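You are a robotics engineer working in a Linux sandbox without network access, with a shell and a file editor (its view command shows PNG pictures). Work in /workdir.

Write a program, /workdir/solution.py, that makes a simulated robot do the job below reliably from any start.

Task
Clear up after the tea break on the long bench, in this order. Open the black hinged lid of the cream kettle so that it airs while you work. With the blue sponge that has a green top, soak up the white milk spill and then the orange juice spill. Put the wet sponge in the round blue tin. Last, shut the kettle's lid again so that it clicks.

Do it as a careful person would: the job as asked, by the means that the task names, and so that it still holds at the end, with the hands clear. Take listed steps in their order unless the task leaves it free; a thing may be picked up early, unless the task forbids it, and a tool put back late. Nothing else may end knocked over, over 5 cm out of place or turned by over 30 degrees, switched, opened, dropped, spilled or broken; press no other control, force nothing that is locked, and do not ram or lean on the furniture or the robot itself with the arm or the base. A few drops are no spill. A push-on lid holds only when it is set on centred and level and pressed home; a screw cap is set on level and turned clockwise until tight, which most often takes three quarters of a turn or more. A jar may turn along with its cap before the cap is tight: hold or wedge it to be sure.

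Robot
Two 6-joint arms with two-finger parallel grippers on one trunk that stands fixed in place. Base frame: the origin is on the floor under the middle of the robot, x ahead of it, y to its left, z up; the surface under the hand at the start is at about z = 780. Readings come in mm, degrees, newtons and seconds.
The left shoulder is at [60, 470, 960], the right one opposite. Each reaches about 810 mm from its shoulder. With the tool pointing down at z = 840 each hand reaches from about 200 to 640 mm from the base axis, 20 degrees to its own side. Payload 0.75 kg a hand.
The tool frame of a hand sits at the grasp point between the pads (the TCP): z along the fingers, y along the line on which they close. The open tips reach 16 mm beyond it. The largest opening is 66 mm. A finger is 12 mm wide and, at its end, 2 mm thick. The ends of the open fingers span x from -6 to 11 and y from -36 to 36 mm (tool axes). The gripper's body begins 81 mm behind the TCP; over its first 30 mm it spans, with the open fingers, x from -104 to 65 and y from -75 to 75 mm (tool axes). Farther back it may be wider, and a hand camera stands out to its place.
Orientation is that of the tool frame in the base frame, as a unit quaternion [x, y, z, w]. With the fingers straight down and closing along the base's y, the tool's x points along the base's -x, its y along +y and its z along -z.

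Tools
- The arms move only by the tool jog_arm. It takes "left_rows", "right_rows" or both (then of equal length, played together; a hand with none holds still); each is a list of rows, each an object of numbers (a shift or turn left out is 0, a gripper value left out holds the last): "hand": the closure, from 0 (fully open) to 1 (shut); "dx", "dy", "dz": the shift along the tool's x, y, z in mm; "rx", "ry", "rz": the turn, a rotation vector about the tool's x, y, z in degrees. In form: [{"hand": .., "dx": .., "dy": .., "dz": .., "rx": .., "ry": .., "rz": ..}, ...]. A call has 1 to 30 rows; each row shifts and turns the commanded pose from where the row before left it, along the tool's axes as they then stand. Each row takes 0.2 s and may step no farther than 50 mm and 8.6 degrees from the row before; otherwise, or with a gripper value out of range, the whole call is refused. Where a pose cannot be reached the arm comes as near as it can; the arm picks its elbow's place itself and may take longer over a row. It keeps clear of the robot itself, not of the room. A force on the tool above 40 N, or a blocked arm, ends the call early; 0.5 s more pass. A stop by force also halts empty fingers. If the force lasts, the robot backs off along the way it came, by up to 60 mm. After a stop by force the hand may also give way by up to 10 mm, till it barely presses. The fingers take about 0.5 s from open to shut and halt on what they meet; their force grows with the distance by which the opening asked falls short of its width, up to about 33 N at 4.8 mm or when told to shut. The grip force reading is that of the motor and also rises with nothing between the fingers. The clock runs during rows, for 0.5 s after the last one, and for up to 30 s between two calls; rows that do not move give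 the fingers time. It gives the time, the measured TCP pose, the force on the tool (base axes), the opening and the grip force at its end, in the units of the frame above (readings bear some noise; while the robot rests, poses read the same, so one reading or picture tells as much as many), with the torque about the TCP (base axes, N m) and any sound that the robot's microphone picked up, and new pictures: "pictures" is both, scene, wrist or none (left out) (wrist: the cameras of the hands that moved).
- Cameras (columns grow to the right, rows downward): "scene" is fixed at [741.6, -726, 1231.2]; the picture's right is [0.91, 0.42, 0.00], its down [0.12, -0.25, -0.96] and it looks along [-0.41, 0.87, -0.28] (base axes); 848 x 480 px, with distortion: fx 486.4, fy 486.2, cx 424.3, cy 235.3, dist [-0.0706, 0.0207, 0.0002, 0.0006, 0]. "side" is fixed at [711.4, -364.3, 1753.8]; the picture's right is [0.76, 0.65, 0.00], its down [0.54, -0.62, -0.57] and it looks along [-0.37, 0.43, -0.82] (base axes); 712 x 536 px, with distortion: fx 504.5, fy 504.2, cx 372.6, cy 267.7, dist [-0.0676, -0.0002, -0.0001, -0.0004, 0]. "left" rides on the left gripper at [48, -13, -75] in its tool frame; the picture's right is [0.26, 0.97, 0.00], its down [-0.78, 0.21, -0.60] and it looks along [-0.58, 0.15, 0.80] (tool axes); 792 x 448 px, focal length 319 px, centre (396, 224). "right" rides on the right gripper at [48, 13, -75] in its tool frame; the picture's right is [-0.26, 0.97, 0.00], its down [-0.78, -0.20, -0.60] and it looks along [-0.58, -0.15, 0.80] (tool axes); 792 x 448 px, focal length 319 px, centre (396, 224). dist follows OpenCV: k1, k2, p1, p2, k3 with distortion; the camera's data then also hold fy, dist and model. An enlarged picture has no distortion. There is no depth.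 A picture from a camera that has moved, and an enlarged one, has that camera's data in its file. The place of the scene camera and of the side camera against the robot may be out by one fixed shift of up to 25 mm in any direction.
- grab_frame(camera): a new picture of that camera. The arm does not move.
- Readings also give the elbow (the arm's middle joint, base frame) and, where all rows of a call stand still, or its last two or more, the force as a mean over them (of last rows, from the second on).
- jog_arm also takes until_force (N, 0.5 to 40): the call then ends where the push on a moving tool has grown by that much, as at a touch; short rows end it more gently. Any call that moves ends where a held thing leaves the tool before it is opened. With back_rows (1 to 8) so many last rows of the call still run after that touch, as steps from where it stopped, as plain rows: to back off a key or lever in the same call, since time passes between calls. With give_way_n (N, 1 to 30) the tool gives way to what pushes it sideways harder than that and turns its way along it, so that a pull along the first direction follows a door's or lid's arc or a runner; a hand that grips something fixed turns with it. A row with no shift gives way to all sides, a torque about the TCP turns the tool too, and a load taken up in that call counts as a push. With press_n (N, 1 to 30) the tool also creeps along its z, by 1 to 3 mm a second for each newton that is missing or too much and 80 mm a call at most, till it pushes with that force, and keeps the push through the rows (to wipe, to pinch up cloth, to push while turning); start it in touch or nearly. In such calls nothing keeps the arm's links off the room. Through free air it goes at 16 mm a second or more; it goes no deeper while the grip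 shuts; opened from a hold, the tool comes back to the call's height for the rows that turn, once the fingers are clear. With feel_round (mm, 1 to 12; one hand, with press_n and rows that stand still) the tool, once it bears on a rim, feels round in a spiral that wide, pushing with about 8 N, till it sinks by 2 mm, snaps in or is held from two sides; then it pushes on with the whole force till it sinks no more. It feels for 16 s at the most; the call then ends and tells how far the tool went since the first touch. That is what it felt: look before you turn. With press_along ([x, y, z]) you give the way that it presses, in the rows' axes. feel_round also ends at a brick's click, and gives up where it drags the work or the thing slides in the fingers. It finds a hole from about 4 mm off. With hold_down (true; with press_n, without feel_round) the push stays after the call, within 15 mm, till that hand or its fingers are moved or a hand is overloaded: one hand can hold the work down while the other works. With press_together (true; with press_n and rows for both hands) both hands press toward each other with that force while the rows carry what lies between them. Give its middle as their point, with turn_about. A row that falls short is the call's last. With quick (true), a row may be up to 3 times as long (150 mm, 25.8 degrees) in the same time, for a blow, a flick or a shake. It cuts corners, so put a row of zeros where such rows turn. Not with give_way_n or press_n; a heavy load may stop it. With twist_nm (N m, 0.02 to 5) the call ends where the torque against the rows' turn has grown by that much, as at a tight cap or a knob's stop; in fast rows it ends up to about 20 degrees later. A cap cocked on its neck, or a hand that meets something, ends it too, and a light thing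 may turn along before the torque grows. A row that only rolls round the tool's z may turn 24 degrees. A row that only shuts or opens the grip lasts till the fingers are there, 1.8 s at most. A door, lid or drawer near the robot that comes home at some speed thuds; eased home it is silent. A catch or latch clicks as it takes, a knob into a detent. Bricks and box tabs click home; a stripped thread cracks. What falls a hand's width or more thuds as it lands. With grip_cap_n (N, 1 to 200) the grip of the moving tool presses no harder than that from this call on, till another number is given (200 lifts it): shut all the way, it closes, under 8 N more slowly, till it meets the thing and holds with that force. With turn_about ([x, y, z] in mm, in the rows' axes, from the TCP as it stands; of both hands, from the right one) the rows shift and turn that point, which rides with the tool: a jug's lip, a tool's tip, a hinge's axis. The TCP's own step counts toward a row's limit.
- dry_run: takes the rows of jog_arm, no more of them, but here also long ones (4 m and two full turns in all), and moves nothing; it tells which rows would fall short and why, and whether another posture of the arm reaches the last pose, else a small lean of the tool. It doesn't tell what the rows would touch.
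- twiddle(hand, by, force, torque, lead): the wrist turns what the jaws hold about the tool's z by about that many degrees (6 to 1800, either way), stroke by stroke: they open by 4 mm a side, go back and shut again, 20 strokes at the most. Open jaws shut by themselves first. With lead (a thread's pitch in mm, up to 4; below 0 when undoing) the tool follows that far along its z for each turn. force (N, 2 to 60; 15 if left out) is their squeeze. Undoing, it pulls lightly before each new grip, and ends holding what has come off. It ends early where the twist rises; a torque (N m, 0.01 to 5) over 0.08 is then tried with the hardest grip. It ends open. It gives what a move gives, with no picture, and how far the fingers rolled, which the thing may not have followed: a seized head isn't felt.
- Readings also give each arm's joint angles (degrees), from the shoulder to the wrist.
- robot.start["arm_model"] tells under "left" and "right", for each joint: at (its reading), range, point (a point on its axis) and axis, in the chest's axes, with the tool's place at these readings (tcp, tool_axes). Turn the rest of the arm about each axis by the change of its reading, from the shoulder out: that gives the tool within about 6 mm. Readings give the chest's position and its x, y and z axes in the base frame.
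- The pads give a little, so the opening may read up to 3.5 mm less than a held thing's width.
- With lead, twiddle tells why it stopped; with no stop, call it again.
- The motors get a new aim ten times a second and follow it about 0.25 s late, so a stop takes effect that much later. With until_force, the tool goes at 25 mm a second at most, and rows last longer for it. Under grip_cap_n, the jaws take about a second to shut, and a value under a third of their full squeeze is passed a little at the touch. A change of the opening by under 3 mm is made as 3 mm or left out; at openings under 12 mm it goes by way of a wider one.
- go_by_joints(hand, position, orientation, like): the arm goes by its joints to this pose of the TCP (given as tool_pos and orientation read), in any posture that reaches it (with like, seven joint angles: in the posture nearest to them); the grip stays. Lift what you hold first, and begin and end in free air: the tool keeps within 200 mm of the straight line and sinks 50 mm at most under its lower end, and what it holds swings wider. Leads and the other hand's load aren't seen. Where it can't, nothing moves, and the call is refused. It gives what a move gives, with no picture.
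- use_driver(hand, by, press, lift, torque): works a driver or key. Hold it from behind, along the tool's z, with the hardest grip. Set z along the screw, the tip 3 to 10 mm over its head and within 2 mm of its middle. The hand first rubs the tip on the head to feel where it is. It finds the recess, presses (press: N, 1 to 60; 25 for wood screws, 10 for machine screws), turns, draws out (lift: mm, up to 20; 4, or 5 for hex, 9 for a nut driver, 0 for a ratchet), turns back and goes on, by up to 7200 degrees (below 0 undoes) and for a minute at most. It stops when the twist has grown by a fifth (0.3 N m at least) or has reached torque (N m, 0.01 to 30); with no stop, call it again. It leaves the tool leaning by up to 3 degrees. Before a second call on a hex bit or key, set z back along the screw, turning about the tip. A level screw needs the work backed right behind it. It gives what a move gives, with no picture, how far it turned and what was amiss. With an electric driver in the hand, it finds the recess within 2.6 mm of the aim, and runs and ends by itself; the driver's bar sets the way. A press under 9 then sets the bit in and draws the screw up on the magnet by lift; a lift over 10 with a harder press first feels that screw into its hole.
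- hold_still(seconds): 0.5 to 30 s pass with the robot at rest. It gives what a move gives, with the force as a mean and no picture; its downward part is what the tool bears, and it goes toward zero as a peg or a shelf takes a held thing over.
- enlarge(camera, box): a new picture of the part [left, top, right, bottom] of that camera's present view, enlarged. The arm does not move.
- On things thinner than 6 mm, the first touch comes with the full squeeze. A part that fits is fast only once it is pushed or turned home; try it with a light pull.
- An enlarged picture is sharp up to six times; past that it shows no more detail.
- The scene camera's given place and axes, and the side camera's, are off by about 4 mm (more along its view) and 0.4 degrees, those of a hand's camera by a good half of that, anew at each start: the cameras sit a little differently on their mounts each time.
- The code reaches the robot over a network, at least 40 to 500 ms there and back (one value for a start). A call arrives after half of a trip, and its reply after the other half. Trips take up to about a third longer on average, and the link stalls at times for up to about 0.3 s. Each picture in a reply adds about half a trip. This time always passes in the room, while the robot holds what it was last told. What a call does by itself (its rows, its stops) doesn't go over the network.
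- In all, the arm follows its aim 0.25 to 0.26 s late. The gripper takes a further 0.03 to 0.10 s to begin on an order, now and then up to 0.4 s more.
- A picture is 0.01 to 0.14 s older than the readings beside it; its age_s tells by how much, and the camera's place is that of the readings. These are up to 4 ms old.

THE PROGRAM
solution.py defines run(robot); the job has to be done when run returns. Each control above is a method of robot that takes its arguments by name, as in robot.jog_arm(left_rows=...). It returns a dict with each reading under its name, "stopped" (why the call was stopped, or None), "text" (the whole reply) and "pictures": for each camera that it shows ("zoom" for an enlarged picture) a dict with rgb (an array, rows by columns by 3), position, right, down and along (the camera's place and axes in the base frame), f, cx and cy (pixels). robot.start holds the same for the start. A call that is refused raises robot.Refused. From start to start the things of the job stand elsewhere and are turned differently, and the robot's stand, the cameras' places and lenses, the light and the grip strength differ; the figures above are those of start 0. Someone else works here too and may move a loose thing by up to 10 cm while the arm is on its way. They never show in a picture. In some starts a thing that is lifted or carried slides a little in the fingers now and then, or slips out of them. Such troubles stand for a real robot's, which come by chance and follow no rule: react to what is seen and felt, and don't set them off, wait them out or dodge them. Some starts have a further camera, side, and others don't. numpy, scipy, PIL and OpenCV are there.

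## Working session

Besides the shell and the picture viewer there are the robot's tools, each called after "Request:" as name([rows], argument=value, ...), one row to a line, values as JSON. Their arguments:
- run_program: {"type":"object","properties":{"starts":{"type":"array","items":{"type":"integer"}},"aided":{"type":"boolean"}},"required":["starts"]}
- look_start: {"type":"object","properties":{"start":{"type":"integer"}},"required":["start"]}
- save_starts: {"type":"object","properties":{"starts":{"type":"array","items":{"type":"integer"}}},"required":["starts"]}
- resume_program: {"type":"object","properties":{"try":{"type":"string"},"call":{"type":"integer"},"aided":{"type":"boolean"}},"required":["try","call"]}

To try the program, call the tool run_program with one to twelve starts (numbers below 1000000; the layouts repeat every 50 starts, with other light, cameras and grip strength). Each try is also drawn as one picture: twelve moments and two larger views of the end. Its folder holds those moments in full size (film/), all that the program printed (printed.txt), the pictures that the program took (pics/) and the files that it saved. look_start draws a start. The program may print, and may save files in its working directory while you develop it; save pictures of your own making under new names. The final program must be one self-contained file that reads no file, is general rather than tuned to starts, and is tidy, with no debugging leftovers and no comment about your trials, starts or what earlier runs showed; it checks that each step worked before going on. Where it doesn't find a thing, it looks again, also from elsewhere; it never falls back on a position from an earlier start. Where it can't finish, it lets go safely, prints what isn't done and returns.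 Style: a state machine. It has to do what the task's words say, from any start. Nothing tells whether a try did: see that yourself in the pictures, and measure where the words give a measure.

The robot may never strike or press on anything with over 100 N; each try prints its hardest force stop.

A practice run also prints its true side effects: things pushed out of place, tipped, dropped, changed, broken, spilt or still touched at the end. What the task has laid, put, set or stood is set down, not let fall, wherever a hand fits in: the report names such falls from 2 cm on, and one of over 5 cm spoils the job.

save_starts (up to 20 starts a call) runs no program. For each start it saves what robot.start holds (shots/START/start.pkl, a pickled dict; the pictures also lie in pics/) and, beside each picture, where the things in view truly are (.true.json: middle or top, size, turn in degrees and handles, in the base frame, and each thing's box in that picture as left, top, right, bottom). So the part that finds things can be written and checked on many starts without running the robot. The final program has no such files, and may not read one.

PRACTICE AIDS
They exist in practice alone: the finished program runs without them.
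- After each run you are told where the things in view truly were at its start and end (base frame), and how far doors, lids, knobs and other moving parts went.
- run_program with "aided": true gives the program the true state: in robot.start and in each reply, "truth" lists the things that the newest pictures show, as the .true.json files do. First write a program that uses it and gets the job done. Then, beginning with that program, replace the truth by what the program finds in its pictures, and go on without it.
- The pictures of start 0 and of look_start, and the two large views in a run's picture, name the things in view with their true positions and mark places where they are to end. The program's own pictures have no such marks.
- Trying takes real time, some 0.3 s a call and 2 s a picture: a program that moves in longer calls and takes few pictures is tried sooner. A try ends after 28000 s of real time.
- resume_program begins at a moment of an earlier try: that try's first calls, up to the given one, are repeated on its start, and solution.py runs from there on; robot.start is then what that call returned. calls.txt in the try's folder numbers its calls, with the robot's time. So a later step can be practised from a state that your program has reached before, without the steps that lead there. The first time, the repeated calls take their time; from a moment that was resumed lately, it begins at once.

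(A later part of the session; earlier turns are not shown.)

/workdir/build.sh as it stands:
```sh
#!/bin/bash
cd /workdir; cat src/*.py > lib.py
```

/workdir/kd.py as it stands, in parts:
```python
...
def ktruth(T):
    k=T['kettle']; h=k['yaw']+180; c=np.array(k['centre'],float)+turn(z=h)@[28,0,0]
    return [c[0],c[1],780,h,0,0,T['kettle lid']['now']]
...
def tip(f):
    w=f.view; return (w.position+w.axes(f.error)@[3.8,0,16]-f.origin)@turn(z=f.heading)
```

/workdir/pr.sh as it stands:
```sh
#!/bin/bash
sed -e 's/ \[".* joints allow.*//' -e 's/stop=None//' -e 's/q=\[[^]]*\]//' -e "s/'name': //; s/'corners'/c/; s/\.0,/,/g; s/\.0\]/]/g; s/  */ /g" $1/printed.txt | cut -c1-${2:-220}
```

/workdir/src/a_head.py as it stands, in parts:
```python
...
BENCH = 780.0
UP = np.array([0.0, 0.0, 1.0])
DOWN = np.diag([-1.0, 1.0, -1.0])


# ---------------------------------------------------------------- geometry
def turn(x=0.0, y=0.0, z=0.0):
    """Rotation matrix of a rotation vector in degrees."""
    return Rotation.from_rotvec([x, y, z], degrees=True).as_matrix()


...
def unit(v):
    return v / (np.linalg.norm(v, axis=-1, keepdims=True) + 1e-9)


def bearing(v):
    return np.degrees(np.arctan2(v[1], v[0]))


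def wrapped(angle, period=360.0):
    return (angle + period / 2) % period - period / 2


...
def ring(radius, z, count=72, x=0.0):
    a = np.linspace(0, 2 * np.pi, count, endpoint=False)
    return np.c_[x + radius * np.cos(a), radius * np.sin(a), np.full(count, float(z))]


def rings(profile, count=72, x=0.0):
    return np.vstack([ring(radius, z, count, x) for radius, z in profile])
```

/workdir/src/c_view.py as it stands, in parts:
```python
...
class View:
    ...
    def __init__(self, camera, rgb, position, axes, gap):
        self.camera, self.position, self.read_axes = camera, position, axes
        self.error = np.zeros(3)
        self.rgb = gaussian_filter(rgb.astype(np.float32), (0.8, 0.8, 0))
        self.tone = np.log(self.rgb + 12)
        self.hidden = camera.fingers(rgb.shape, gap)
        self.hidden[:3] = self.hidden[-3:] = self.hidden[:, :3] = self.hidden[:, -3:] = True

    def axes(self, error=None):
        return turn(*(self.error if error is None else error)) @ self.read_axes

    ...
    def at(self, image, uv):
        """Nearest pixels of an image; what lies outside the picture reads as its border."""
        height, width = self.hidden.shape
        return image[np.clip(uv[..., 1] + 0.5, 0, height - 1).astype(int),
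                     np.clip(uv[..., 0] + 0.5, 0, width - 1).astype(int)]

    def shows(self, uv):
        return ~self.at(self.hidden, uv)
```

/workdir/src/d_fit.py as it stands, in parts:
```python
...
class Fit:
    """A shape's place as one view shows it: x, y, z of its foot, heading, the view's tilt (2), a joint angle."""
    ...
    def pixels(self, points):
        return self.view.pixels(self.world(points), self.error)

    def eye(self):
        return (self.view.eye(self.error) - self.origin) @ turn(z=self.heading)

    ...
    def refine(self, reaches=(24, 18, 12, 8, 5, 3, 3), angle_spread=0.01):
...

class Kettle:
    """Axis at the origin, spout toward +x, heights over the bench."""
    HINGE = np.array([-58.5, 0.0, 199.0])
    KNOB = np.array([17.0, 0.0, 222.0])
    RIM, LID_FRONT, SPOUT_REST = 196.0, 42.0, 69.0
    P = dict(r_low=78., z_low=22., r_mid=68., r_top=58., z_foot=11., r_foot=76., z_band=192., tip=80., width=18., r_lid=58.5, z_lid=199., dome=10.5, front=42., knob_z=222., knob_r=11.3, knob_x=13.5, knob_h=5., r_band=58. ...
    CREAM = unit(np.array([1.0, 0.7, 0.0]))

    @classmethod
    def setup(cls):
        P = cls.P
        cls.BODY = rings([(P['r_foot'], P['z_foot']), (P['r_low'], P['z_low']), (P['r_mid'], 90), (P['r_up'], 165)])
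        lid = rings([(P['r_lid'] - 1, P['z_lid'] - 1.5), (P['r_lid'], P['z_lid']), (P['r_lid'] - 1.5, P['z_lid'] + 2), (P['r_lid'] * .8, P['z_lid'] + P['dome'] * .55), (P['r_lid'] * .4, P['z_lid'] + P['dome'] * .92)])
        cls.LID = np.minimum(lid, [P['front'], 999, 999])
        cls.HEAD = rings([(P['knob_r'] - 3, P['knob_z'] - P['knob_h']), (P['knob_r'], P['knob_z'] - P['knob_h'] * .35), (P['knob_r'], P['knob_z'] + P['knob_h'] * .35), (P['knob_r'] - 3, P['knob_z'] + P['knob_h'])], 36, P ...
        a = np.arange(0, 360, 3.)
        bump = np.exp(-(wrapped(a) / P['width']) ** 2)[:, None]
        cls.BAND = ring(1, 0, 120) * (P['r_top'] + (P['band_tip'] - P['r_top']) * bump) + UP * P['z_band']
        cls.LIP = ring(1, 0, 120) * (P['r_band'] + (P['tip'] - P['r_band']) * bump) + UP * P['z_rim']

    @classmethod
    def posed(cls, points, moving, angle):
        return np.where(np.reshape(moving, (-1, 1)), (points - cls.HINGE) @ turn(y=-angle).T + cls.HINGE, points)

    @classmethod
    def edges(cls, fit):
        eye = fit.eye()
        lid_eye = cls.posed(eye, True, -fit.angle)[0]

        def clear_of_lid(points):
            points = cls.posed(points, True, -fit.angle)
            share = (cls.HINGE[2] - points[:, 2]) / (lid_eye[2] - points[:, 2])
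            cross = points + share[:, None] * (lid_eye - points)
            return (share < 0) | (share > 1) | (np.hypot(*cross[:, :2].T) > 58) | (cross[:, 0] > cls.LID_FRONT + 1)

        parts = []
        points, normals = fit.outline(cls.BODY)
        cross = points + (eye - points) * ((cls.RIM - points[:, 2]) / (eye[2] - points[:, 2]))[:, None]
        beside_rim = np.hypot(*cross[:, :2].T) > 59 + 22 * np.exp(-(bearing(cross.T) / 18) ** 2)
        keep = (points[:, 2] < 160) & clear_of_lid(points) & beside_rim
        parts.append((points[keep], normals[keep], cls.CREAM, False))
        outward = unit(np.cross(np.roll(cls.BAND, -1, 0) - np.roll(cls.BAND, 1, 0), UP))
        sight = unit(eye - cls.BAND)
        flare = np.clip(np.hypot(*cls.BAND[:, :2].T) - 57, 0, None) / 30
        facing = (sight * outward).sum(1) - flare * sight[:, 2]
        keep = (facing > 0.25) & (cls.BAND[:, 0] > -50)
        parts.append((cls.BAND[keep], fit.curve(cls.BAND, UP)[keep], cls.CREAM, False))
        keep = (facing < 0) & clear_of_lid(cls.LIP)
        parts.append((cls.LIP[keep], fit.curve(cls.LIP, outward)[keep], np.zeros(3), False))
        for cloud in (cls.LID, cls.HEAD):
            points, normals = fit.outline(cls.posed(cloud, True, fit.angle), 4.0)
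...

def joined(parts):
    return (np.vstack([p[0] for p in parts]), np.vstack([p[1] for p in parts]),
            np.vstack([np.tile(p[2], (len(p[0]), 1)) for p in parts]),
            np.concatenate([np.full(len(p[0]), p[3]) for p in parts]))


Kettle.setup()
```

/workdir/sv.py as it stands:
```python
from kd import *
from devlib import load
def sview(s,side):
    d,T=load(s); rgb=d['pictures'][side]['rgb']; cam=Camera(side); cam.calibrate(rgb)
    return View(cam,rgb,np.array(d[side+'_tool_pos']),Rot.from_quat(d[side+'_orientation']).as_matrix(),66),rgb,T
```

```bash
cd /workdir && ./pr.sh runs/006_start0 150 | tail -42; python lagdat.py | cut -c1-190 | head -50
```

```text
[23] a=90 t=37.3 p=[ 379.7 -342.7 1060.6] err=[-0.3 -0. 4.3] rot=[ 0.2 -0.9 -0. ] F=[2.6 1. 4.8] gap=0.0 g=24.6 []
 lid 2.9 kettle [382, -282, 878] -89.0 0
[24] a=83 t=38.5 p=[ 379.5 -334.7 1052.5] err=[-0.5 -1.6 -6.7] rot=[1.1 1.6 0.1] F=[-1.1 -1.2 -8.4] gap=0.0 g=23.6 []
 lid 2.9 kettle [382, -282, 878] -89.0 0
[25] release t=40.9 p=[ 379.7 -334.2 1052.9] err=[-0.3 -1.1 -6.3] rot=[1. 1.4 0.2] F=[-0.7 -0.7 -6.9] gap=66.0 g=0.0 []
 lid 2.9 kettle [382, -282, 878] -89.0 0
[26] back t=42.4 p=[ 379.1 -377.3 1071.7] err=[-0.9 4. -7. ] rot=[1.2 1. 0.1] F=[-3.6 2.5 -7.1] gap=66.0 g=0.1 []
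 lid 2.9 kettle [382, -282, 878] -89.0 0
[27] home t=47.6 p=[ 298.7 -257.9 1203.8] err=[-1.3 -0.9 1.8] rot=[ 0.5 -0.1 -0. ] F=[-10.5 -10.6 -16.8] gap=66.0 g=0.0 []
 lid 2.9 kettle [382, -282, 878] -89.0 0
[29] back t=53.0 p=[ 378.1 -392.1 1086.9] err=[-1.9 -1.5 4.4] rot=[ 0.1 -0.8 0.6] F=[ 2.1 -0.5 5.6] gap=66.0 g=0.1 []
 lid 2.9 kettle [382, -282, 878] -89.0 0
[30] in t=55.1 p=[ 380.3 -336.4 1059.6] err=[ 0.3 -3.3 0.4] rot=[0.4 0.3 0.3] F=[ 7.5 -3.3 3.8] gap=66.0 g=0.2 []
 lid 2.9 kettle [382, -282, 878] -89.0 0
[31] grip t=57.0 p=[ 380.3 -336. 1059.3] err=[ 0.3 -2.9 0.1] rot=[0.5 0.3 0.1] F=[ 4.8 -1.6 2.1] gap=0.0 g=24.8 []
 lid 2.9 kettle [382, -282, 878] -89.0 0
[32] close t=60.9 p=[ 378. -256.7 1038.2] err=[-2. -2.2 2.6] rot=[ 0.4 0.1 -0.1] F=[-12.6 -4.4 -5.6] gap=0.0 g=24.7 []
 lid 2.9 kettle [382, -282, 878] -89.0 0
[33] a=12 t=62.8 p=[ 378.2 -247.2 1026.3] err=[-1.8 -1.3 1.6] rot=[ 0.7 -0.3 0. ] F=[-11.1 -5.4 -5.3] gap=0.0 g=25.2 []
 lid 2.9 kettle [382, -282, 878] -89.0 0
[34] a=6 t=64.3 p=[ 378.8 -243.7 1022.9] err=[-1.2 -1.9 5.4] rot=[ 0.8 -0.3 -0.2] F=[-13. -8.4 -1.8] gap=0.0 g=24.2 []
 lid 2.1 kettle [382, -282, 878] -89.0 0
[35] a=2 t=65.5 p=[ 379.4 -241.7 1020.8] err=[-0.6 -2.3 8.4] rot=[ 0.9 -0.7 -0.1] F=[-12.8 -10.9 1.9] gap=0.0 g=24.7 ['heard: click']
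 lid -0.0 kettle [382, -282, 878] -89.0 0
[36] a=-2 t=66.7 p=[ 379.6 -241.3 1020.8] err=[-0.4 -3.7 13.6] rot=[ 1. -1.3 -0.3] F=[-12.5 -11.7 9.9] gap=0.0 g=24.9 []
 lid -0.0 kettle [382, -282, 878] -89.0 0
[37] a=-5 t=68.0 p=[ 380.3 -240. 1020.7] err=[ 0.3 -3.3 17.4] rot=[ 1.1 -1.5 0. ] F=[-6.2 -6.4 18.1] gap=0.0 g=24.2 []
 lid -0.0 kettle [382, -281, 878] -90.0 0
[38] a=-8 t=69.3 p=[ 381. -238.1 1020.4] err=[ 1. -2.2 21.2] rot=[ 1.4 -2. 0.1] F=[-0.6 -4.6 26.1] gap=0.0 g=25.5 []
 lid -0.0 kettle [381, -280, 878] -91.0 0
[39] a=-11 t=70.5 p=[ 381.3 -236.4 1020.3] err=[ 1.3 -1. 25.2] rot=[ 1.8 -2.4 -0. ] F=[ 3.2 -1.2 34.2] gap=0.0 g=24.8 []
 lid -0.0 kettle [381, -278, 878] -92.0 0
[40] a=-14 t=71.8 p=[ 381.7 -234.6 1020.2] err=[ 1.7 0.5 29.1] rot=[ 2.3 -2.8 -0.1] F=[ 2.2 -2.5 38.9] gap=0.0 g=25.2 []
 lid -0.0 kettle [380, -276, 878] -93.0 0
[41] a=-18 t=73.0 p=[ 382.9 -234.4 1020.5] err=[0. 0. 0.] rot=[0. 0. 0.] F=[-1.8 -3. -2.2] gap=0.0 g=0.1 stop=stopped in row 2 (right hand): the force
 lid -0.0 kettle [380, -275, 878] -93.0 0
[42] ease t=74.0 p=[ 380.4 -235.7 1020.9] err=[ 0.4 2.7 11. ] rot=[ 1.4 -1.5 -0. ] F=[-5.8 -1.8 3.5] gap=0.0 g=0.0 ['stops so far: 1, the hardest at 4
 lid -0.0 kettle [380, -275, 878] -93.0 0
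[43] release t=76.2 p=[ 380.1 -237.2 1015.1] err=[0.1 1.2 5.2] rot=[ 0.5 -0.4 0. ] F=[-0.5 -0.8 2.9] gap=66.0 g=0.1 ['stops so far: 1, the hardest at 
 lid -0.0 kettle [381, -275, 878] -93.0 0
[44] back t=77.4 p=[ 380.2 -245.5 1050.4] err=[ 0.2 1.9 -10.7] rot=[-0.6 1.6 0.2] F=[-2.3 0.1 -8.4] gap=66.0 g=0.0 ['stops so far: 1, the hardest at 4
 lid -0.0 kettle [381, -275, 878] -93.0 0
runs/003_start0
  1 q [50. 10. 52.] dcmd [0. 0. 0. 0. 0. 0.] moved [-0.   0.  -0.  -0.  -0.  -0.1] cmd-q [ 0.   -0.02  0.01  0.    0.01  0.12]
  2 q [50. 10. 52.] dcmd [0. 0. 0. 0. 0. 0.] moved [-0.  -0.   0.   0.  -0.   0.1] cmd-q [ 0.   -0.01 -0.03  0.    0.04  0.  ]
  3 q [36.  9. 72.] dcmd [-13.5  -2.   19.7  -0.1 -18.3 -13.6] moved [-13.4  -1.3  19.2   0.  -18.1 -13.8] cmd-q [-0.06 -0.68  0.41 -0.09 -0.23  0.15]
  4 q [36.  9. 72.] dcmd [0. 0. 0. 0. 0. 0.] moved [-0.1  0.   0.2 -0.  -0.2  0.1] cmd-q [-0.01 -0.68  0.22 -0.09 -0.04  0.09]
  5 q [36.  9. 72.] dcmd [0. 0. 0. 0. 0. 0.] moved [-0.  -0.   0.1 -0.  -0.  -0. ] cmd-q [ 0.02 -0.66  0.16 -0.09 -0.01  0.12]
  6 q [36.  8. 72.] dcmd [-0.2  0.3 -0.5  0.   0.1 -0.2] moved [-0.2 -0.   0.1 -0.  -0.1 -0.2] cmd-q [ 0.06 -0.26 -0.4  -0.08  0.16  0.16]
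  7 q [36.  8. 72.] dcmd [-0.2  0.3 -0.5  0.   0.1 -0.2] moved [-0.2  0.  -0.4  0.1  0.1 -0.2] cmd-q [ 0.09  0.07 -0.48 -0.14  0.23  0.18]
  8 q [35.  8. 71.] dcmd [-0.2  0.3 -0.5  0.   0.1 -0.2] moved [-0.2 -0.  -0.2  0.1 -0.1 -0.2] cmd-q [ 0.13  0.45 -0.75 -0.19  0.43  0.21]
  9 q [35.  9. 71.] dcmd [-0.2  0.3 -0.5  0.   0.1 -0.2] moved [-0.1  0.2 -0.6 -0.   0.2 -0.1] cmd-q [ 0.07  0.65 -0.64 -0.15  0.37  0.16]
 10 q [35.  9. 70.] dcmd [ 0.2  0.3 -0.3 -0.   0.1  0.2] moved [-0.   0.4 -0.4  0.1  0.1 -0. ] cmd-q [ 0.33  0.54 -0.6  -0.22  0.35  0.4 ]
 11 q [35.  9. 70.] dcmd [ 0.2  0.3 -0.3 -0.   0.1  0.2] moved [ 0.2  0.4 -0.7 -0.1  0.4  0.2] cmd-q [ 0.36  0.4  -0.24 -0.12  0.06  0.45]
 12 q [36. 10. 69.] dcmd [ 0.2  0.3 -0.4 -0.   0.1  0.2] moved [ 0.2  0.3 -0.3 -0.   0.   0.2] cmd-q [ 0.4   0.37 -0.29 -0.12  0.15  0.49]
 13 q [36. 10. 69.] dcmd [ 0.2  0.3 -0.4 -0.   0.1  0.2] moved [ 0.3  0.2 -0.4 -0.   0.2  0.2] cmd-q [ 0.34  0.42 -0.23 -0.12  0.04  0.55]
 14 q [36. 10. 69.] dcmd [-0.2 -0.3  0.4  0.  -0.1 -0.2] moved [ 0.   0.  -0.1 -0.   0.1  0. ] cmd-q [ 0.08  0.11  0.23 -0.12 -0.12  0.29]
 15 q [36. 10. 69.] dcmd [-0.2 -0.3  0.4  0.  -0.1 -0.2] moved [-0.2 -0.1  0.1  0.  -0.1 -0.1] cmd-q [ 0.09 -0.08  0.46 -0.12 -0.15  0.18]
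 16 q [36. 10. 69.] dcmd [-0.2 -0.3  0.3  0.  -0.1 -0.2] moved [-0.2  0.   0.2  0.   0.1 -0.2] cmd-q [ 0.07 -0.37  0.65 -0.16 -0.3   0.16]
 17 q [35. 10. 69.] dcmd [-0.2 -0.3  0.3  0.  -0.1 -0.2] moved [-0.2  0.  -0.  -0.  -0.  -0.2] cmd-q [ 0.05 -0.66  1.02 -0.16 -0.39  0.13]
 18 q [35. 10. 69.] dcmd [ 0.   0.1 -0.5  0.   0.4 -0. ] moved [-0.1 -0.   0.1  0.1  0.  -0.1] cmd-q [ 0.16 -0.53  0.42 -0.23 -0.01  0.23]
 19 q [35. 10. 69.] dcmd [ 0.   0.1 -0.5  0.   0.4  0. ] moved [ 0.  -0.   0.1 -0.1  0.3  0. ] cmd-q [ 0.12 -0.41 -0.15 -0.17  0.11  0.2 ]
 20 q [35. 10. 69.] dcmd [ 0.   0.1 -0.5  0.   0.4  0. ] moved [ 0.   0.  -0.3 -0.   0.4  0. ] cmd-q [ 0.1  -0.33 -0.41 -0.15  0.14  0.19]
 21 q [35. 10. 68.] dcmd [ 0.   0.1 -0.5  0.   0.4 -0. ] moved [ 0.   0.  -0.6 -0.1  0.5  0. ] cmd-q [ 0.05 -0.25 -0.36 -0.08  0.1   0.15]
 23 q [36.  9. 71.] dcmd [  0.7  -1.7   3.9  -0.   -2.2 -89.3] moved [  0.4  -0.6   3.    0.2  -1.7 -89.1] cmd-q [ 0.3  -1.41  0.56 -0.28 -0.35 -0.07]
runs/004_start0
  1 q [-41.   5. 111.] dcmd [-40.9  22.9  27.6   0.  -51.   40.2] moved [-40.9  22.7  27.1   0.4 -50.5  39.8] cmd-q [-0.01  0.22  0.46 -0.39 -0.45  0.41]
  3 q [-41.  10. 116.] dcmd [-0.3  5.2  4.4 -0.4 -9.9 -0.6] moved [ 0.   5.2  4.4 -0.1 -9.8 -0.2] cmd-q [-0.35  0.25  0.48 -0.65 -0.56  0.08]
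  5 q [-41.  12. 118.] dcmd [-0.1  2.   1.5 -1.  -3.4  0.7] moved [-0.   1.8  1.8 -0.7 -3.7  0.3] cmd-q [-0.37  0.45  0.24 -0.91 -0.28  0.53]
  6 q [-41.  14. 118.] dcmd [-0.   1.6  0.4 -0.3 -1.7  0.5] moved [-0.2  1.8  0.2 -0.5 -1.4  0.5] cmd-q [-0.22  0.22  0.4  -0.69 -0.55  0.5 ]
  7 q [-41.  14. 118.] dcmd [ 0.2 -0.2  0.2  0.2 -0.3 -0.1] moved [-0.   0.2  0.3  0.2 -0.7  0. ] cmd-q [-0.04 -0.2   0.3  -0.6  -0.15  0.39]
  8 q [-41.  14. 118.] dcmd [ 0.2 -0.4 -0.1  0.1  0.4 -0.1] moved [ 0.2 -0.1  0.2 -0.  -0.1  0.1] cmd-q [-0.05 -0.55  0.05 -0.51  0.33  0.16]
  9 q [-41.  14. 118.] dcmd [-0.  -0.3 -0.3  0.1  0.5 -0.2] moved [ 0.1  0.1 -0.1 -0.   0.5 -0.1] cmd-q [-0.17 -0.97 -0.12 -0.41  0.35 -0.02]
 10 q [-41.  14. 118.] dcmd [-0.1 -0.4 -0.2  0.1  0.  -0.2] moved [-0.1 -0.  -0.   0.3  0.2 -0.4] cmd-q [-0.21 -1.37 -0.27 -0.62  0.21  0.17]
 12 q [-41.  14. 118.] dcmd [ 0.   1.3  0.5 -0.  -1.8  0. ] moved [-0.  -0.1 -0.1 -0.1 -1.1  0.1] cmd-q [-0.18  0.01  0.33 -0.51 -0.51  0.16]
 13 q [-41.  15. 118.] dcmd [ 0.   1.3  0.5 -0.  -1.8  0. ] moved [-0.1  1.1  0.1  0.2 -1.5 -0.2] cmd-q [-0.1   0.29  0.68 -0.7  -0.79  0.38]
 14 q [-41.  16. 119.] dcmd [ 0.   1.4  0.4 -0.  -1.8  0.1] moved [ 0.1  1.2  0.4 -0.  -1.8  0.1] cmd-q [-0.16  0.45  0.65 -0.73 -0.8   0.36]
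 15 q [-41.   7. 113.] dcmd [  0.  -11.6  -6.7   0.3  18.3  -0.4] moved [-0.  -9.4 -5.8  0.1 17.3 -0.1] cmd-q [-0.15 -1.8  -0.3  -0.52  0.21 -0.01]
 17 q [-41.  10. 117.] dcmd [ 0.4  5.1  4.8  0.6 -9.1  0.9] moved [ 0.4  2.9  3.9  0.4 -8.4  0.7] cmd-q [-0.12  0.4   0.55 -0.29 -0.53  0.28]
 19 q [-41.  12. 118.] dcmd [ 0.2  2.1  1.2 -0.7 -3.   0.9] moved [ 0.1  2.   1.4 -0.  -3.1  0.5] cmd-q [-0.01  0.56  0.38 -1.03 -0.38  0.65]
runs/010_start6
  1 q [53.  6. 85.] dcmd [ 16.4  15.    4.9 -20.   -8.1  13. ] moved [ 16.6  14.3   4.9 -19.9  -8.1  13.3] cmd-q [-0.17  0.71  0.02 -0.17  0.04 -0.22]
  2 q [52.  6. 95.] dcmd [ -1.5   0.1  11.    0.1 -10.9   2.4] moved [ -1.3   0.3  10.5  -0.2 -10.6   2.2] cmd-q [-0.33  0.45  0.52  0.13 -0.24 -0.05]
  3 q [ 50.   6. 101.] dcmd [-1.8  0.3  6.1 -0.5 -6.6  0.6] moved [-1.7  0.1  5.8 -0.6 -6.3  0.5] cmd-q [-0.44  0.62  0.84  0.27 -0.59  0.07]
runs/010_start8
  1 q [53.  6. 84.] dcmd [ 16.   12.3   7.6 -20.   -8.1  12.7] moved [ 16.1  11.9   6.7 -20.   -7.7  12.4] cmd-q [-0.13  0.39  0.86  0.06 -0.41  0.24]
  2 q [52.  6. 95.] dcmd [ -1.5   0.1  11.    0.1 -10.9   2.4] moved [ -1.3   0.   11.5   0.  -10.8   2.4] cmd-q [-0.31  0.46  0.36  0.11 -0.53  0.23]
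  3 q [ 51.   5. 100.] dcmd [-1.8  0.6  5.7 -0.5 -6.4  0.5] moved [-0.9 -1.   4.5 -0.5 -5.6  0.6] cmd-q [-1.15  2.02  1.46  0.08 -1.38  0.13]
runs/007_start9
  1 q [48. 11. 66.] dcmd [-12.3  -8.9  21.8   6.7 -21.1  79. ] moved [-12.3  -7.8  21.6   7.1 -20.9  78.5] cmd-q [ 0.01 -1.12  0.19 -0.37 -0.19  0.56]
  2 q [48.  9. 83.] dcmd [  0.   -1.7  16.7   0.  -14.9  -1.8] moved [ -0.   -1.7  16.5   0.  -14.6  -1.4] cmd-q [ 0.05 -1.06  0.46 -0.33 -0.51  0.17]
  3 q [48.  9. 88.] dcmd [-0.1  0.1  5.5  0.2 -5.6 -0.8] moved [ 0.  -0.2  5.4 -0.1 -5.5 -0.6] cmd-q [-0.08 -0.71  0.5  -0.06 -0.55 -0.01]
```

```bash
cd /workdir && cat > src/b_kin.py <<'E'


# ---------------------------------------------------------------- the arms' geometry

SIDES = ("left", "right")
SHOULDERS = {"left": np.array([60.0, 470.0, 960.0]), "right": np.array([60.0, -470.0, 960.0])}
UPPER_ARM, FOREARM, HAND = np.array([60.0, 0.0, 300.0]), 300.0, 199.7
# The joint ranges in use: they keep the elbow and the wrist bent.
JOINTS_LOW = np.array([-150.0, -90.0, 27.0, -165.0, 15.0, -168.0])
JOINTS_HIGH = np.array([150.0, 65.0, 168.0, 165.0, 120.0, 168.0])
OPENING = 66.0
FINGERTIP = np.array([3.8, 0.0, 16.0])

# Balls (x, y, z, radius) that fill each link, in that link's frame.
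UPPER_ARM_BALLS = np.array([(0, 0, z, 28) for z in (150, 200, 250, 290)], float)
FOREARM_BALLS = np.array([(0, side * y, z, 23) for side in (-1, 1) for y, z in ((26, -15), (26, 20), (22, 55), (17, 90))]
                         + [(0, 0, 125, 32), (0, 0, 155, 28), (0, 0, 185, 26), (0, 0, 220, 35), (0, 0, 260, 39),
                            (0, 0, 300, 42)], float)
HAND_BALLS = np.array([(0, 0, -168, 36), (0, 0, -135, 36), (-82, 0, -118, 32), (-50, 0, -130, 24), (48, 0, -75, 27)]
                      + [(x, y, -91, 23) for x in (-11, 11) for y in (-52, -26, 0, 26, 52)], float)
FINGER_BALLS = np.array([(3.8, 2, 11, 6), (3.8, 5, -3, 9), (3.8, 8, -19, 13), (4, 11, -35, 16), (9, 15, -52, 22)], float)


def hinge(axis, angles):
    """Rotation matrices about a coordinate axis, for an array of angles."""
    c, s = np.cos(np.radians(angles)), np.sin(np.radians(angles))
    i, j = (axis + 1) % 3, (axis + 2) % 3
    matrix = np.zeros(np.shape(angles) + (3, 3))
    matrix[..., axis, axis], matrix[..., i, i], matrix[..., j, j] = 1, c, c
    matrix[..., i, j], matrix[..., j, i] = -s, s
    return matrix


def placed(points, position, axes):
    """Points of a frame, in the base frame; position and axes may be stacks."""
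    return position[..., None, :] + points @ np.swapaxes(axes, -1, -2)


def links(side, joints):
    """Position and axes of the upper arm, the forearm and the tool."""
    q = np.moveaxis(joints, -1, 0)
    upper = hinge(2, q[0]) @ hinge(1, q[1])
    fore = upper @ hinge(1, q[2])
    tool = fore @ hinge(2, q[3]) @ hinge(1, q[4]) @ hinge(2, q[5])
    elbow = SHOULDERS[side] + upper @ UPPER_ARM
    return (SHOULDERS[side], upper), (elbow, fore), (elbow + FOREARM * fore[..., 2] + HAND * tool[..., 2], tool)


def pose_of(side, joints):
    return links(side, joints)[2]


def joints_for(side, position, axes):
    """Joint angles of tool poses; for a pose that is too far, the elbow comes out straight."""
    wrist = position - HAND * axes[..., 2] - SHOULDERS[side]
    upper, span = np.linalg.norm(UPPER_ARM), np.linalg.norm(wrist, axis=-1)
    crank = np.arctan2(UPPER_ARM[0], UPPER_ARM[2])
    at_shoulder = np.arccos(np.clip((upper ** 2 + span ** 2 - FOREARM ** 2) / (2 * upper * span), -1, 1))
    at_elbow = np.arccos(np.clip((upper ** 2 + FOREARM ** 2 - span ** 2) / (2 * upper * FOREARM), -1, 1))
    yaw, lift, bend = np.degrees([np.arctan2(wrist[..., 1], wrist[..., 0]),
                                  np.arccos(wrist[..., 2] / span) - at_shoulder - crank, np.pi - at_elbow + crank])
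    m = np.swapaxes(hinge(2, yaw) @ hinge(1, lift + bend), -1, -2) @ axes
    twist, pitch, roll = np.degrees([np.arctan2(m[..., 1, 2], m[..., 0, 2]), np.arccos(np.clip(m[..., 2, 2], -1, 1)),
                                     np.arctan2(m[..., 2, 1], -m[..., 2, 0])])
    return np.stack(np.broadcast_arrays(yaw, lift, bend, twist, pitch, roll), -1)


def joint_room(joints):
    """Degrees left to the nearest end of a range; below zero the pose is out of reach."""
    return np.minimum(joints - JOINTS_LOW, JOINTS_HIGH - joints).min(-1)


def arm_balls(side, joints, gap, load=()):
    """Centres and radii of the balls of an arm and of what it carries."""
    finger = FINGER_BALLS + [0, gap / 2, 0, 0]
    parts = UPPER_ARM_BALLS, FOREARM_BALLS, np.vstack([HAND_BALLS, finger, finger * [1, -1, 1, 1], *load])
    centres = [placed(part[:, :3], *frame) for part, frame in zip(parts, links(side, joints))]
    return np.concatenate(centres, -2), np.concatenate([part[:, 3] for part in parts])
E
python - <<'E'
import re
s=open('/workdir/src/d_fit.py').read()
i=s.index('class Kettle:')
open('/workdir/src/d_fit.py','w').write(s[:i].rstrip()+'''


def joined(parts):
    """Edge lists (points, normals, polarity, moving) as one."""
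    return (np.vstack([p[0] for p in parts]), np.vstack([p[1] for p in parts]),
            np.vstack([np.tile(p[2], (len(p[0]), 1)) for p in parts]),
            np.concatenate([np.full(len(p[0]), p[3]) for p in parts]))


def best_fit(view, shape, states, angle_spread=0.01):
    """The best of the fits that begin at these states."""
    fits = [Fit(view, shape, state).refine((28, 18, 11, 7, 4)) for state in states]
    return max(fits, key=lambda fit: fit.match).refine((8, 5, 3, 3), angle_spread)


def scattered(state, count, scale=1.0):
    """A state and others near it."""
    noise = RANDOM.normal(size=(count, 7)) * [4, 4, 3, 3, 2.5, 2.5, 0] * scale
    noise[0] = 0
    return np.asarray(state, float) + noise
''')
open('/workdir/src/e_kettle.py','w').write('''

# ---------------------------------------------------------------- the kettle

def spouted(radius, tip, z):
    """A ring that bulges out to the spout's tip."""
    bulge = np.exp(-(wrapped(np.arange(0, 360, 3.0)) / 18) ** 2)[:, None]
    return ring(1, 0, 120) * (radius + (tip - radius) * bulge) + UP * z


class Kettle:
    """Axis at the origin, spout toward +x, heights over the bench."""
    HINGE = np.array([-58.5, 0.0, 199.0])
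    KNOB = np.array([14.5, 0.0, 222.0])
    RIM, LID_FRONT = 196.0, 42.0
    BODY = rings([(76, 11), (78, 22), (68, 90), (62.5, 165)])
    BAND, LIP = spouted(58, 77, 192), spouted(58.7, 80, 195.5)
    LID = np.minimum(rings([(57.5, 197.5), (58.5, 199), (57, 201), (46.8, 204.8), (23.4, 208.7)]), [LID_FRONT, 999, 999])
    HEAD = rings([(8.3, 217), (11.3, 220.2), (11.3, 223.8), (8.3, 227)], 36, 13.5)
    CREAM = unit(np.array([1.0, 0.7, 0.0]))
    BODY_BALLS = np.array([(0, 0, 25, 80), (0, 0, 85, 72), (0, 0, 138, 66), (62, 0, 180, 22), (-80, 0, 172, 22),
                           (-112, 0, 165, 22), (-120, 0, 125, 22), (-116, 0, 85, 22), (-95, 0, 45, 24)]
                          + [(*point, 22) for point in ring(40, 180, 10)], float)
    LID_BALLS = np.array([(*point, 13) for point in np.minimum(ring(47, 201, 14), [30, 999, 999])]
                         + [(0, 0, 202, 18), (*KNOB, 13)], float)

'''+s[s.index('    @classmethod\n    def posed'):s.index('def joined')].rstrip()+'''

    @classmethod
    def balls(cls, origin, heading, angle):
        centres = np.vstack([cls.BODY_BALLS[:, :3], cls.posed(cls.LID_BALLS[:, :3], True, angle)])
        return placed(centres, origin, turn(z=heading)), np.r_[cls.BODY_BALLS[:, 3], cls.LID_BALLS[:, 3]]

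    @classmethod
    def likeness(cls, view, places, error):
        """How well a dark top on a bright body on a dark bench explains the picture, at each of these places."""
        flank = [(radius, a, z) for radius, z in ((76, 30), (69, 85), (64, 140), (60, 180)) for a in (-55, -25, 0, 25, 55)]
        beside = [(93, a, 0) for a in range(-90, 91, 20)]
        top = [(radius, a, 203) for radius in (22, 44) for a in range(0, 360, 40)]
        toward = bearing((view.eye(error) - places).T)
        score = 1.0
        for patch, bright in ((flank, True), (beside, False), (top, False)):
            radius, a, z = np.array(patch, float).T
            points = placed(np.c_[radius * np.cos(np.radians(a)), radius * np.sin(np.radians(a)), z],
                            places, hinge(2, toward))
            uv = view.pixels(points, error)
            shown = view.shows(uv)
            score = score * ((view.at(view.bright, uv) == bright) * shown).sum(1) / (shown.sum(1) + 3)
        return score

    @classmethod
    def search(cls, view, angle):
        """The best fit anywhere on the bench."""
        places = bench_grid(10.0)
        errors = [np.array([x, y, 0.0]) for x in (-4, 0, 4) for y in (-4, 0, 4)]
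        scores = np.array([cls.likeness(view, places, error) for error in errors])
        states = []
        for i in peaks(places, scores.max(0), 60.0, 3):
            states += [[*places[i], heading, *errors[scores[:, i].argmax()][:2], angle] for heading in range(0, 360, 30)]
        return best_fit(view, cls, scattered(best_fit(view, cls, states).state, 10))
''')
s=open('/workdir/src/a_head.py').read()
s=s.replace("DOWN = np.diag([-1.0, 1.0, -1.0])\n","DOWN = np.diag([-1.0, 1.0, -1.0])\nRANDOM = np.random.default_rng(0)\n")
s+='''

def bench_grid(step):
    """Points of the bench in front of the robot."""
    x, y = np.meshgrid(np.arange(200, 820, step), np.arange(-650, 650, step))
    return np.c_[x.ravel(), y.ravel(), np.full(x.size, BENCH)]


def peaks(places, scores, apart, count):
    """Indices of the best scores whose places lie apart from each other."""
    scores, found = scores.copy(), []
    for _ in range(count):
        found.append(scores.argmax())
        scores[np.linalg.norm(places - places[found[-1]], axis=1) < apart] = -np.inf
    return found
'''
open('/workdir/src/a_head.py','w').write(s)
s=open('/workdir/src/c_view.py').read()
s=s.replace('''self.hidden[:, -3:] = True
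''','''self.hidden[:, -3:] = True
        self.grey = self.rgb.mean(2)
        self.bright = self.grey > 2.0 * np.percentile(self.grey[~self.hidden], 35)
''')
open('/workdir/src/c_view.py','w').write(s)
E
./build.sh; cat > t1.py <<'E'
from sv import *
import time,sys
from multiprocessing import Pool
def one(s):
    w,rgb,T=sview(s,'right'); t=time.time(); f=Kettle.search(w,0); t=time.time()-t
    w2,_,_=sview(s,'left'); g=Kettle.search(w2,0)
    return f"{s} m={f.match:.2f} n={f.count} d={f.state[:4]-ktruth(T)[:4]} tilt={f.state[4:6]} t={t:.1f} neg={g.match:.2f}/{g.count}"
if __name__=='__main__':
    for r in Pool(2).map(one,range(40)): print(r)
E
OMP_NUM_THREADS=1 python t1.py
```

```text
0 m=0.82 n=180 d=[8.2 7.7 2.1 3.7] tilt=[ 1.7 -0.3] t=1.3 neg=0.17/221
1 m=0.81 n=210 d=[-6.   9.1  1.  -6.7] tilt=[-1.   2.2] t=1.3 neg=0.13/185
2 m=0.79 n=175 d=[ 8.5 11.5  1.6  3.3] tilt=[2.  1.9] t=1.3 neg=0.18/248
3 m=0.73 n=211 d=[-2.4  5.1  2.8  0.1] tilt=[-3.5 -2.2] t=1.3 neg=0.34/101
4 m=0.83 n=177 d=[-0.7  4.4  4.  -0.6] tilt=[1.3 0.9] t=1.2 neg=0.18/211
5 m=0.81 n=204 d=[-0.3  7.7  3.   0.4] tilt=[0.8 0.4] t=1.4 neg=0.82/98
6 m=0.80 n=201 d=[1.1 0.9 4.  0. ] tilt=[-4.1 -4. ] t=1.4 neg=0.12/186
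7 m=0.80 n=202 d=[-3.7  6.6  1.4 -1.4] tilt=[-1.9 -0.6] t=1.4 neg=0.75/77
8 m=0.82 n=202 d=[2.9 1.8 1.4 1.9] tilt=[ 1.1 -2.5] t=1.4 neg=0.25/119
9 m=0.81 n=195 d=[ 4.4 -2.1  4.7  0.9] tilt=[ 1.1 -1.6] t=1.3 neg=0.87/108
10 m=0.77 n=213 d=[1.9 7.1 0.4 0.7] tilt=[-0.   0.2] t=1.4 neg=0.14/156
11 m=0.75 n=216 d=[ 0.2  1.7  4.7 -6.6] tilt=[0.5 0.3] t=1.4 neg=0.18/188
12 m=0.82 n=210 d=[-2.1  7.6  0.7 -1.3] tilt=[0.1 0.3] t=1.3 neg=0.22/99
13 m=0.79 n=207 d=[6.2 1.6 4.  1.8] tilt=[2.7 0.4] t=1.3 neg=0.22/123
14 m=0.64 n=198 d=[13.   0.2  1.9 -2.8] tilt=[ 2.4 -2.4] t=1.4 neg=0.17/230
15 m=0.82 n=207 d=[-0.3 10.2  1.5 -1.6] tilt=[-0.1  2.6] t=1.4 neg=0.25/117
16 m=0.74 n=199 d=[ 0.5  5.8  0.4 -2.2] tilt=[-0.5 -0.4] t=1.6 neg=0.86/116
17 m=0.82 n=208 d=[ 5.3 -0.7  2.7 -0.2] tilt=[4.5 1.3] t=1.6 neg=0.29/158
18 m=0.82 n=206 d=[2.1 3.9 4.8 0.6] tilt=[ 1. -0.] t=1.3 neg=0.14/237
19 m=0.78 n=204 d=[ 2.   2.5  0.5 -0.7] tilt=[ 0.4 -1.5] t=1.3 neg=0.18/157
20 m=0.86 n=186 d=[ 1.1 -1.2  2.1 -1.2] tilt=[ 2.2 -1.7] t=1.3 neg=0.85/101
21 m=0.83 n=175 d=[ 1.6 12.5  1.3  0.5] tilt=[0.9 2.5] t=1.3 neg=0.21/169
22 m=0.85 n=199 d=[-3.2 10.   2.2 -1.5] tilt=[0.1 1.7] t=1.3 neg=0.81/102
23 m=0.84 n=188 d=[ 6.2 -2.7  0.9 -1.7] tilt=[4.1 0.4] t=1.3 neg=0.87/127
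24 m=0.84 n=177 d=[ 4.1 -3.3  2.7 -1. ] tilt=[ 3.1 -1.1] t=1.2 neg=0.17/192
25 m=0.79 n=195 d=[0.5 2.7 2.7 1.3] tilt=[-0.4 -3.3] t=1.3 neg=0.30/105
26 m=0.84 n=205 d=[-3.  11.1  2.  -0.2] tilt=[-0.5  1.2] t=1.4 neg=0.75/98
27 m=0.81 n=202 d=[0.9 7.6 3.4 1.1] tilt=[0.5 0.7] t=1.3 neg=0.22/229
28 m=0.86 n=181 d=[ 4.5 -6.4  4.6  1.5] tilt=[ 1.9 -5.2] t=1.3 neg=0.30/117
29 m=0.78 n=198 d=[ 0.2 11.7  4.8  3.4] tilt=[-0.   0.1] t=1.4 neg=0.78/118
30 m=0.77 n=206 d=[ 3.9 -2.1  3.6 -5.2] tilt=[0.4 0.2] t=1.3 neg=0.17/229
31 m=0.80 n=190 d=[1.2 0.2 3.5 1. ] tilt=[ 0.9 -2. ] t=1.5 neg=0.17/184
32 m=0.84 n=202 d=[ 3.1 10.9  4.5  3.1] tilt=[-1.4 -2. ] t=1.4 neg=0.84/130
33 m=0.82 n=193 d=[3.9 2.1 0.7 0.9] tilt=[ 3.6 -0.1] t=1.3 neg=0.16/226
34 m=0.81 n=206 d=[ 1.   4.8  0.6 -1.3] tilt=[0.  0.2] t=1.3 neg=0.19/97
35 m=0.76 n=194 d=[ 8.3 -3.1  1.5 -1.4] tilt=[ 2.8 -0.5] t=1.3 neg=0.18/119
36 m=0.76 n=202 d=[ 1.3 10.6  0.3  0.1] tilt=[-2.6 -0.4] t=1.4 neg=0.29/172
37 m=0.78 n=208 d=[-1.2  9.8  0.2 -2.4] tilt=[-1.1  1.1] t=1.4 neg=0.32/105
38 m=0.81 n=199 d=[-2.5  0.8  6.3  0.4] tilt=[ 0.5 -1.6] t=1.3 neg=0.15/198
39 m=0.79 n=191 d=[-0.   1.   1.8 -1.5] tilt=[-1.7 -3.5] t=1.3 neg=0.12/138
```

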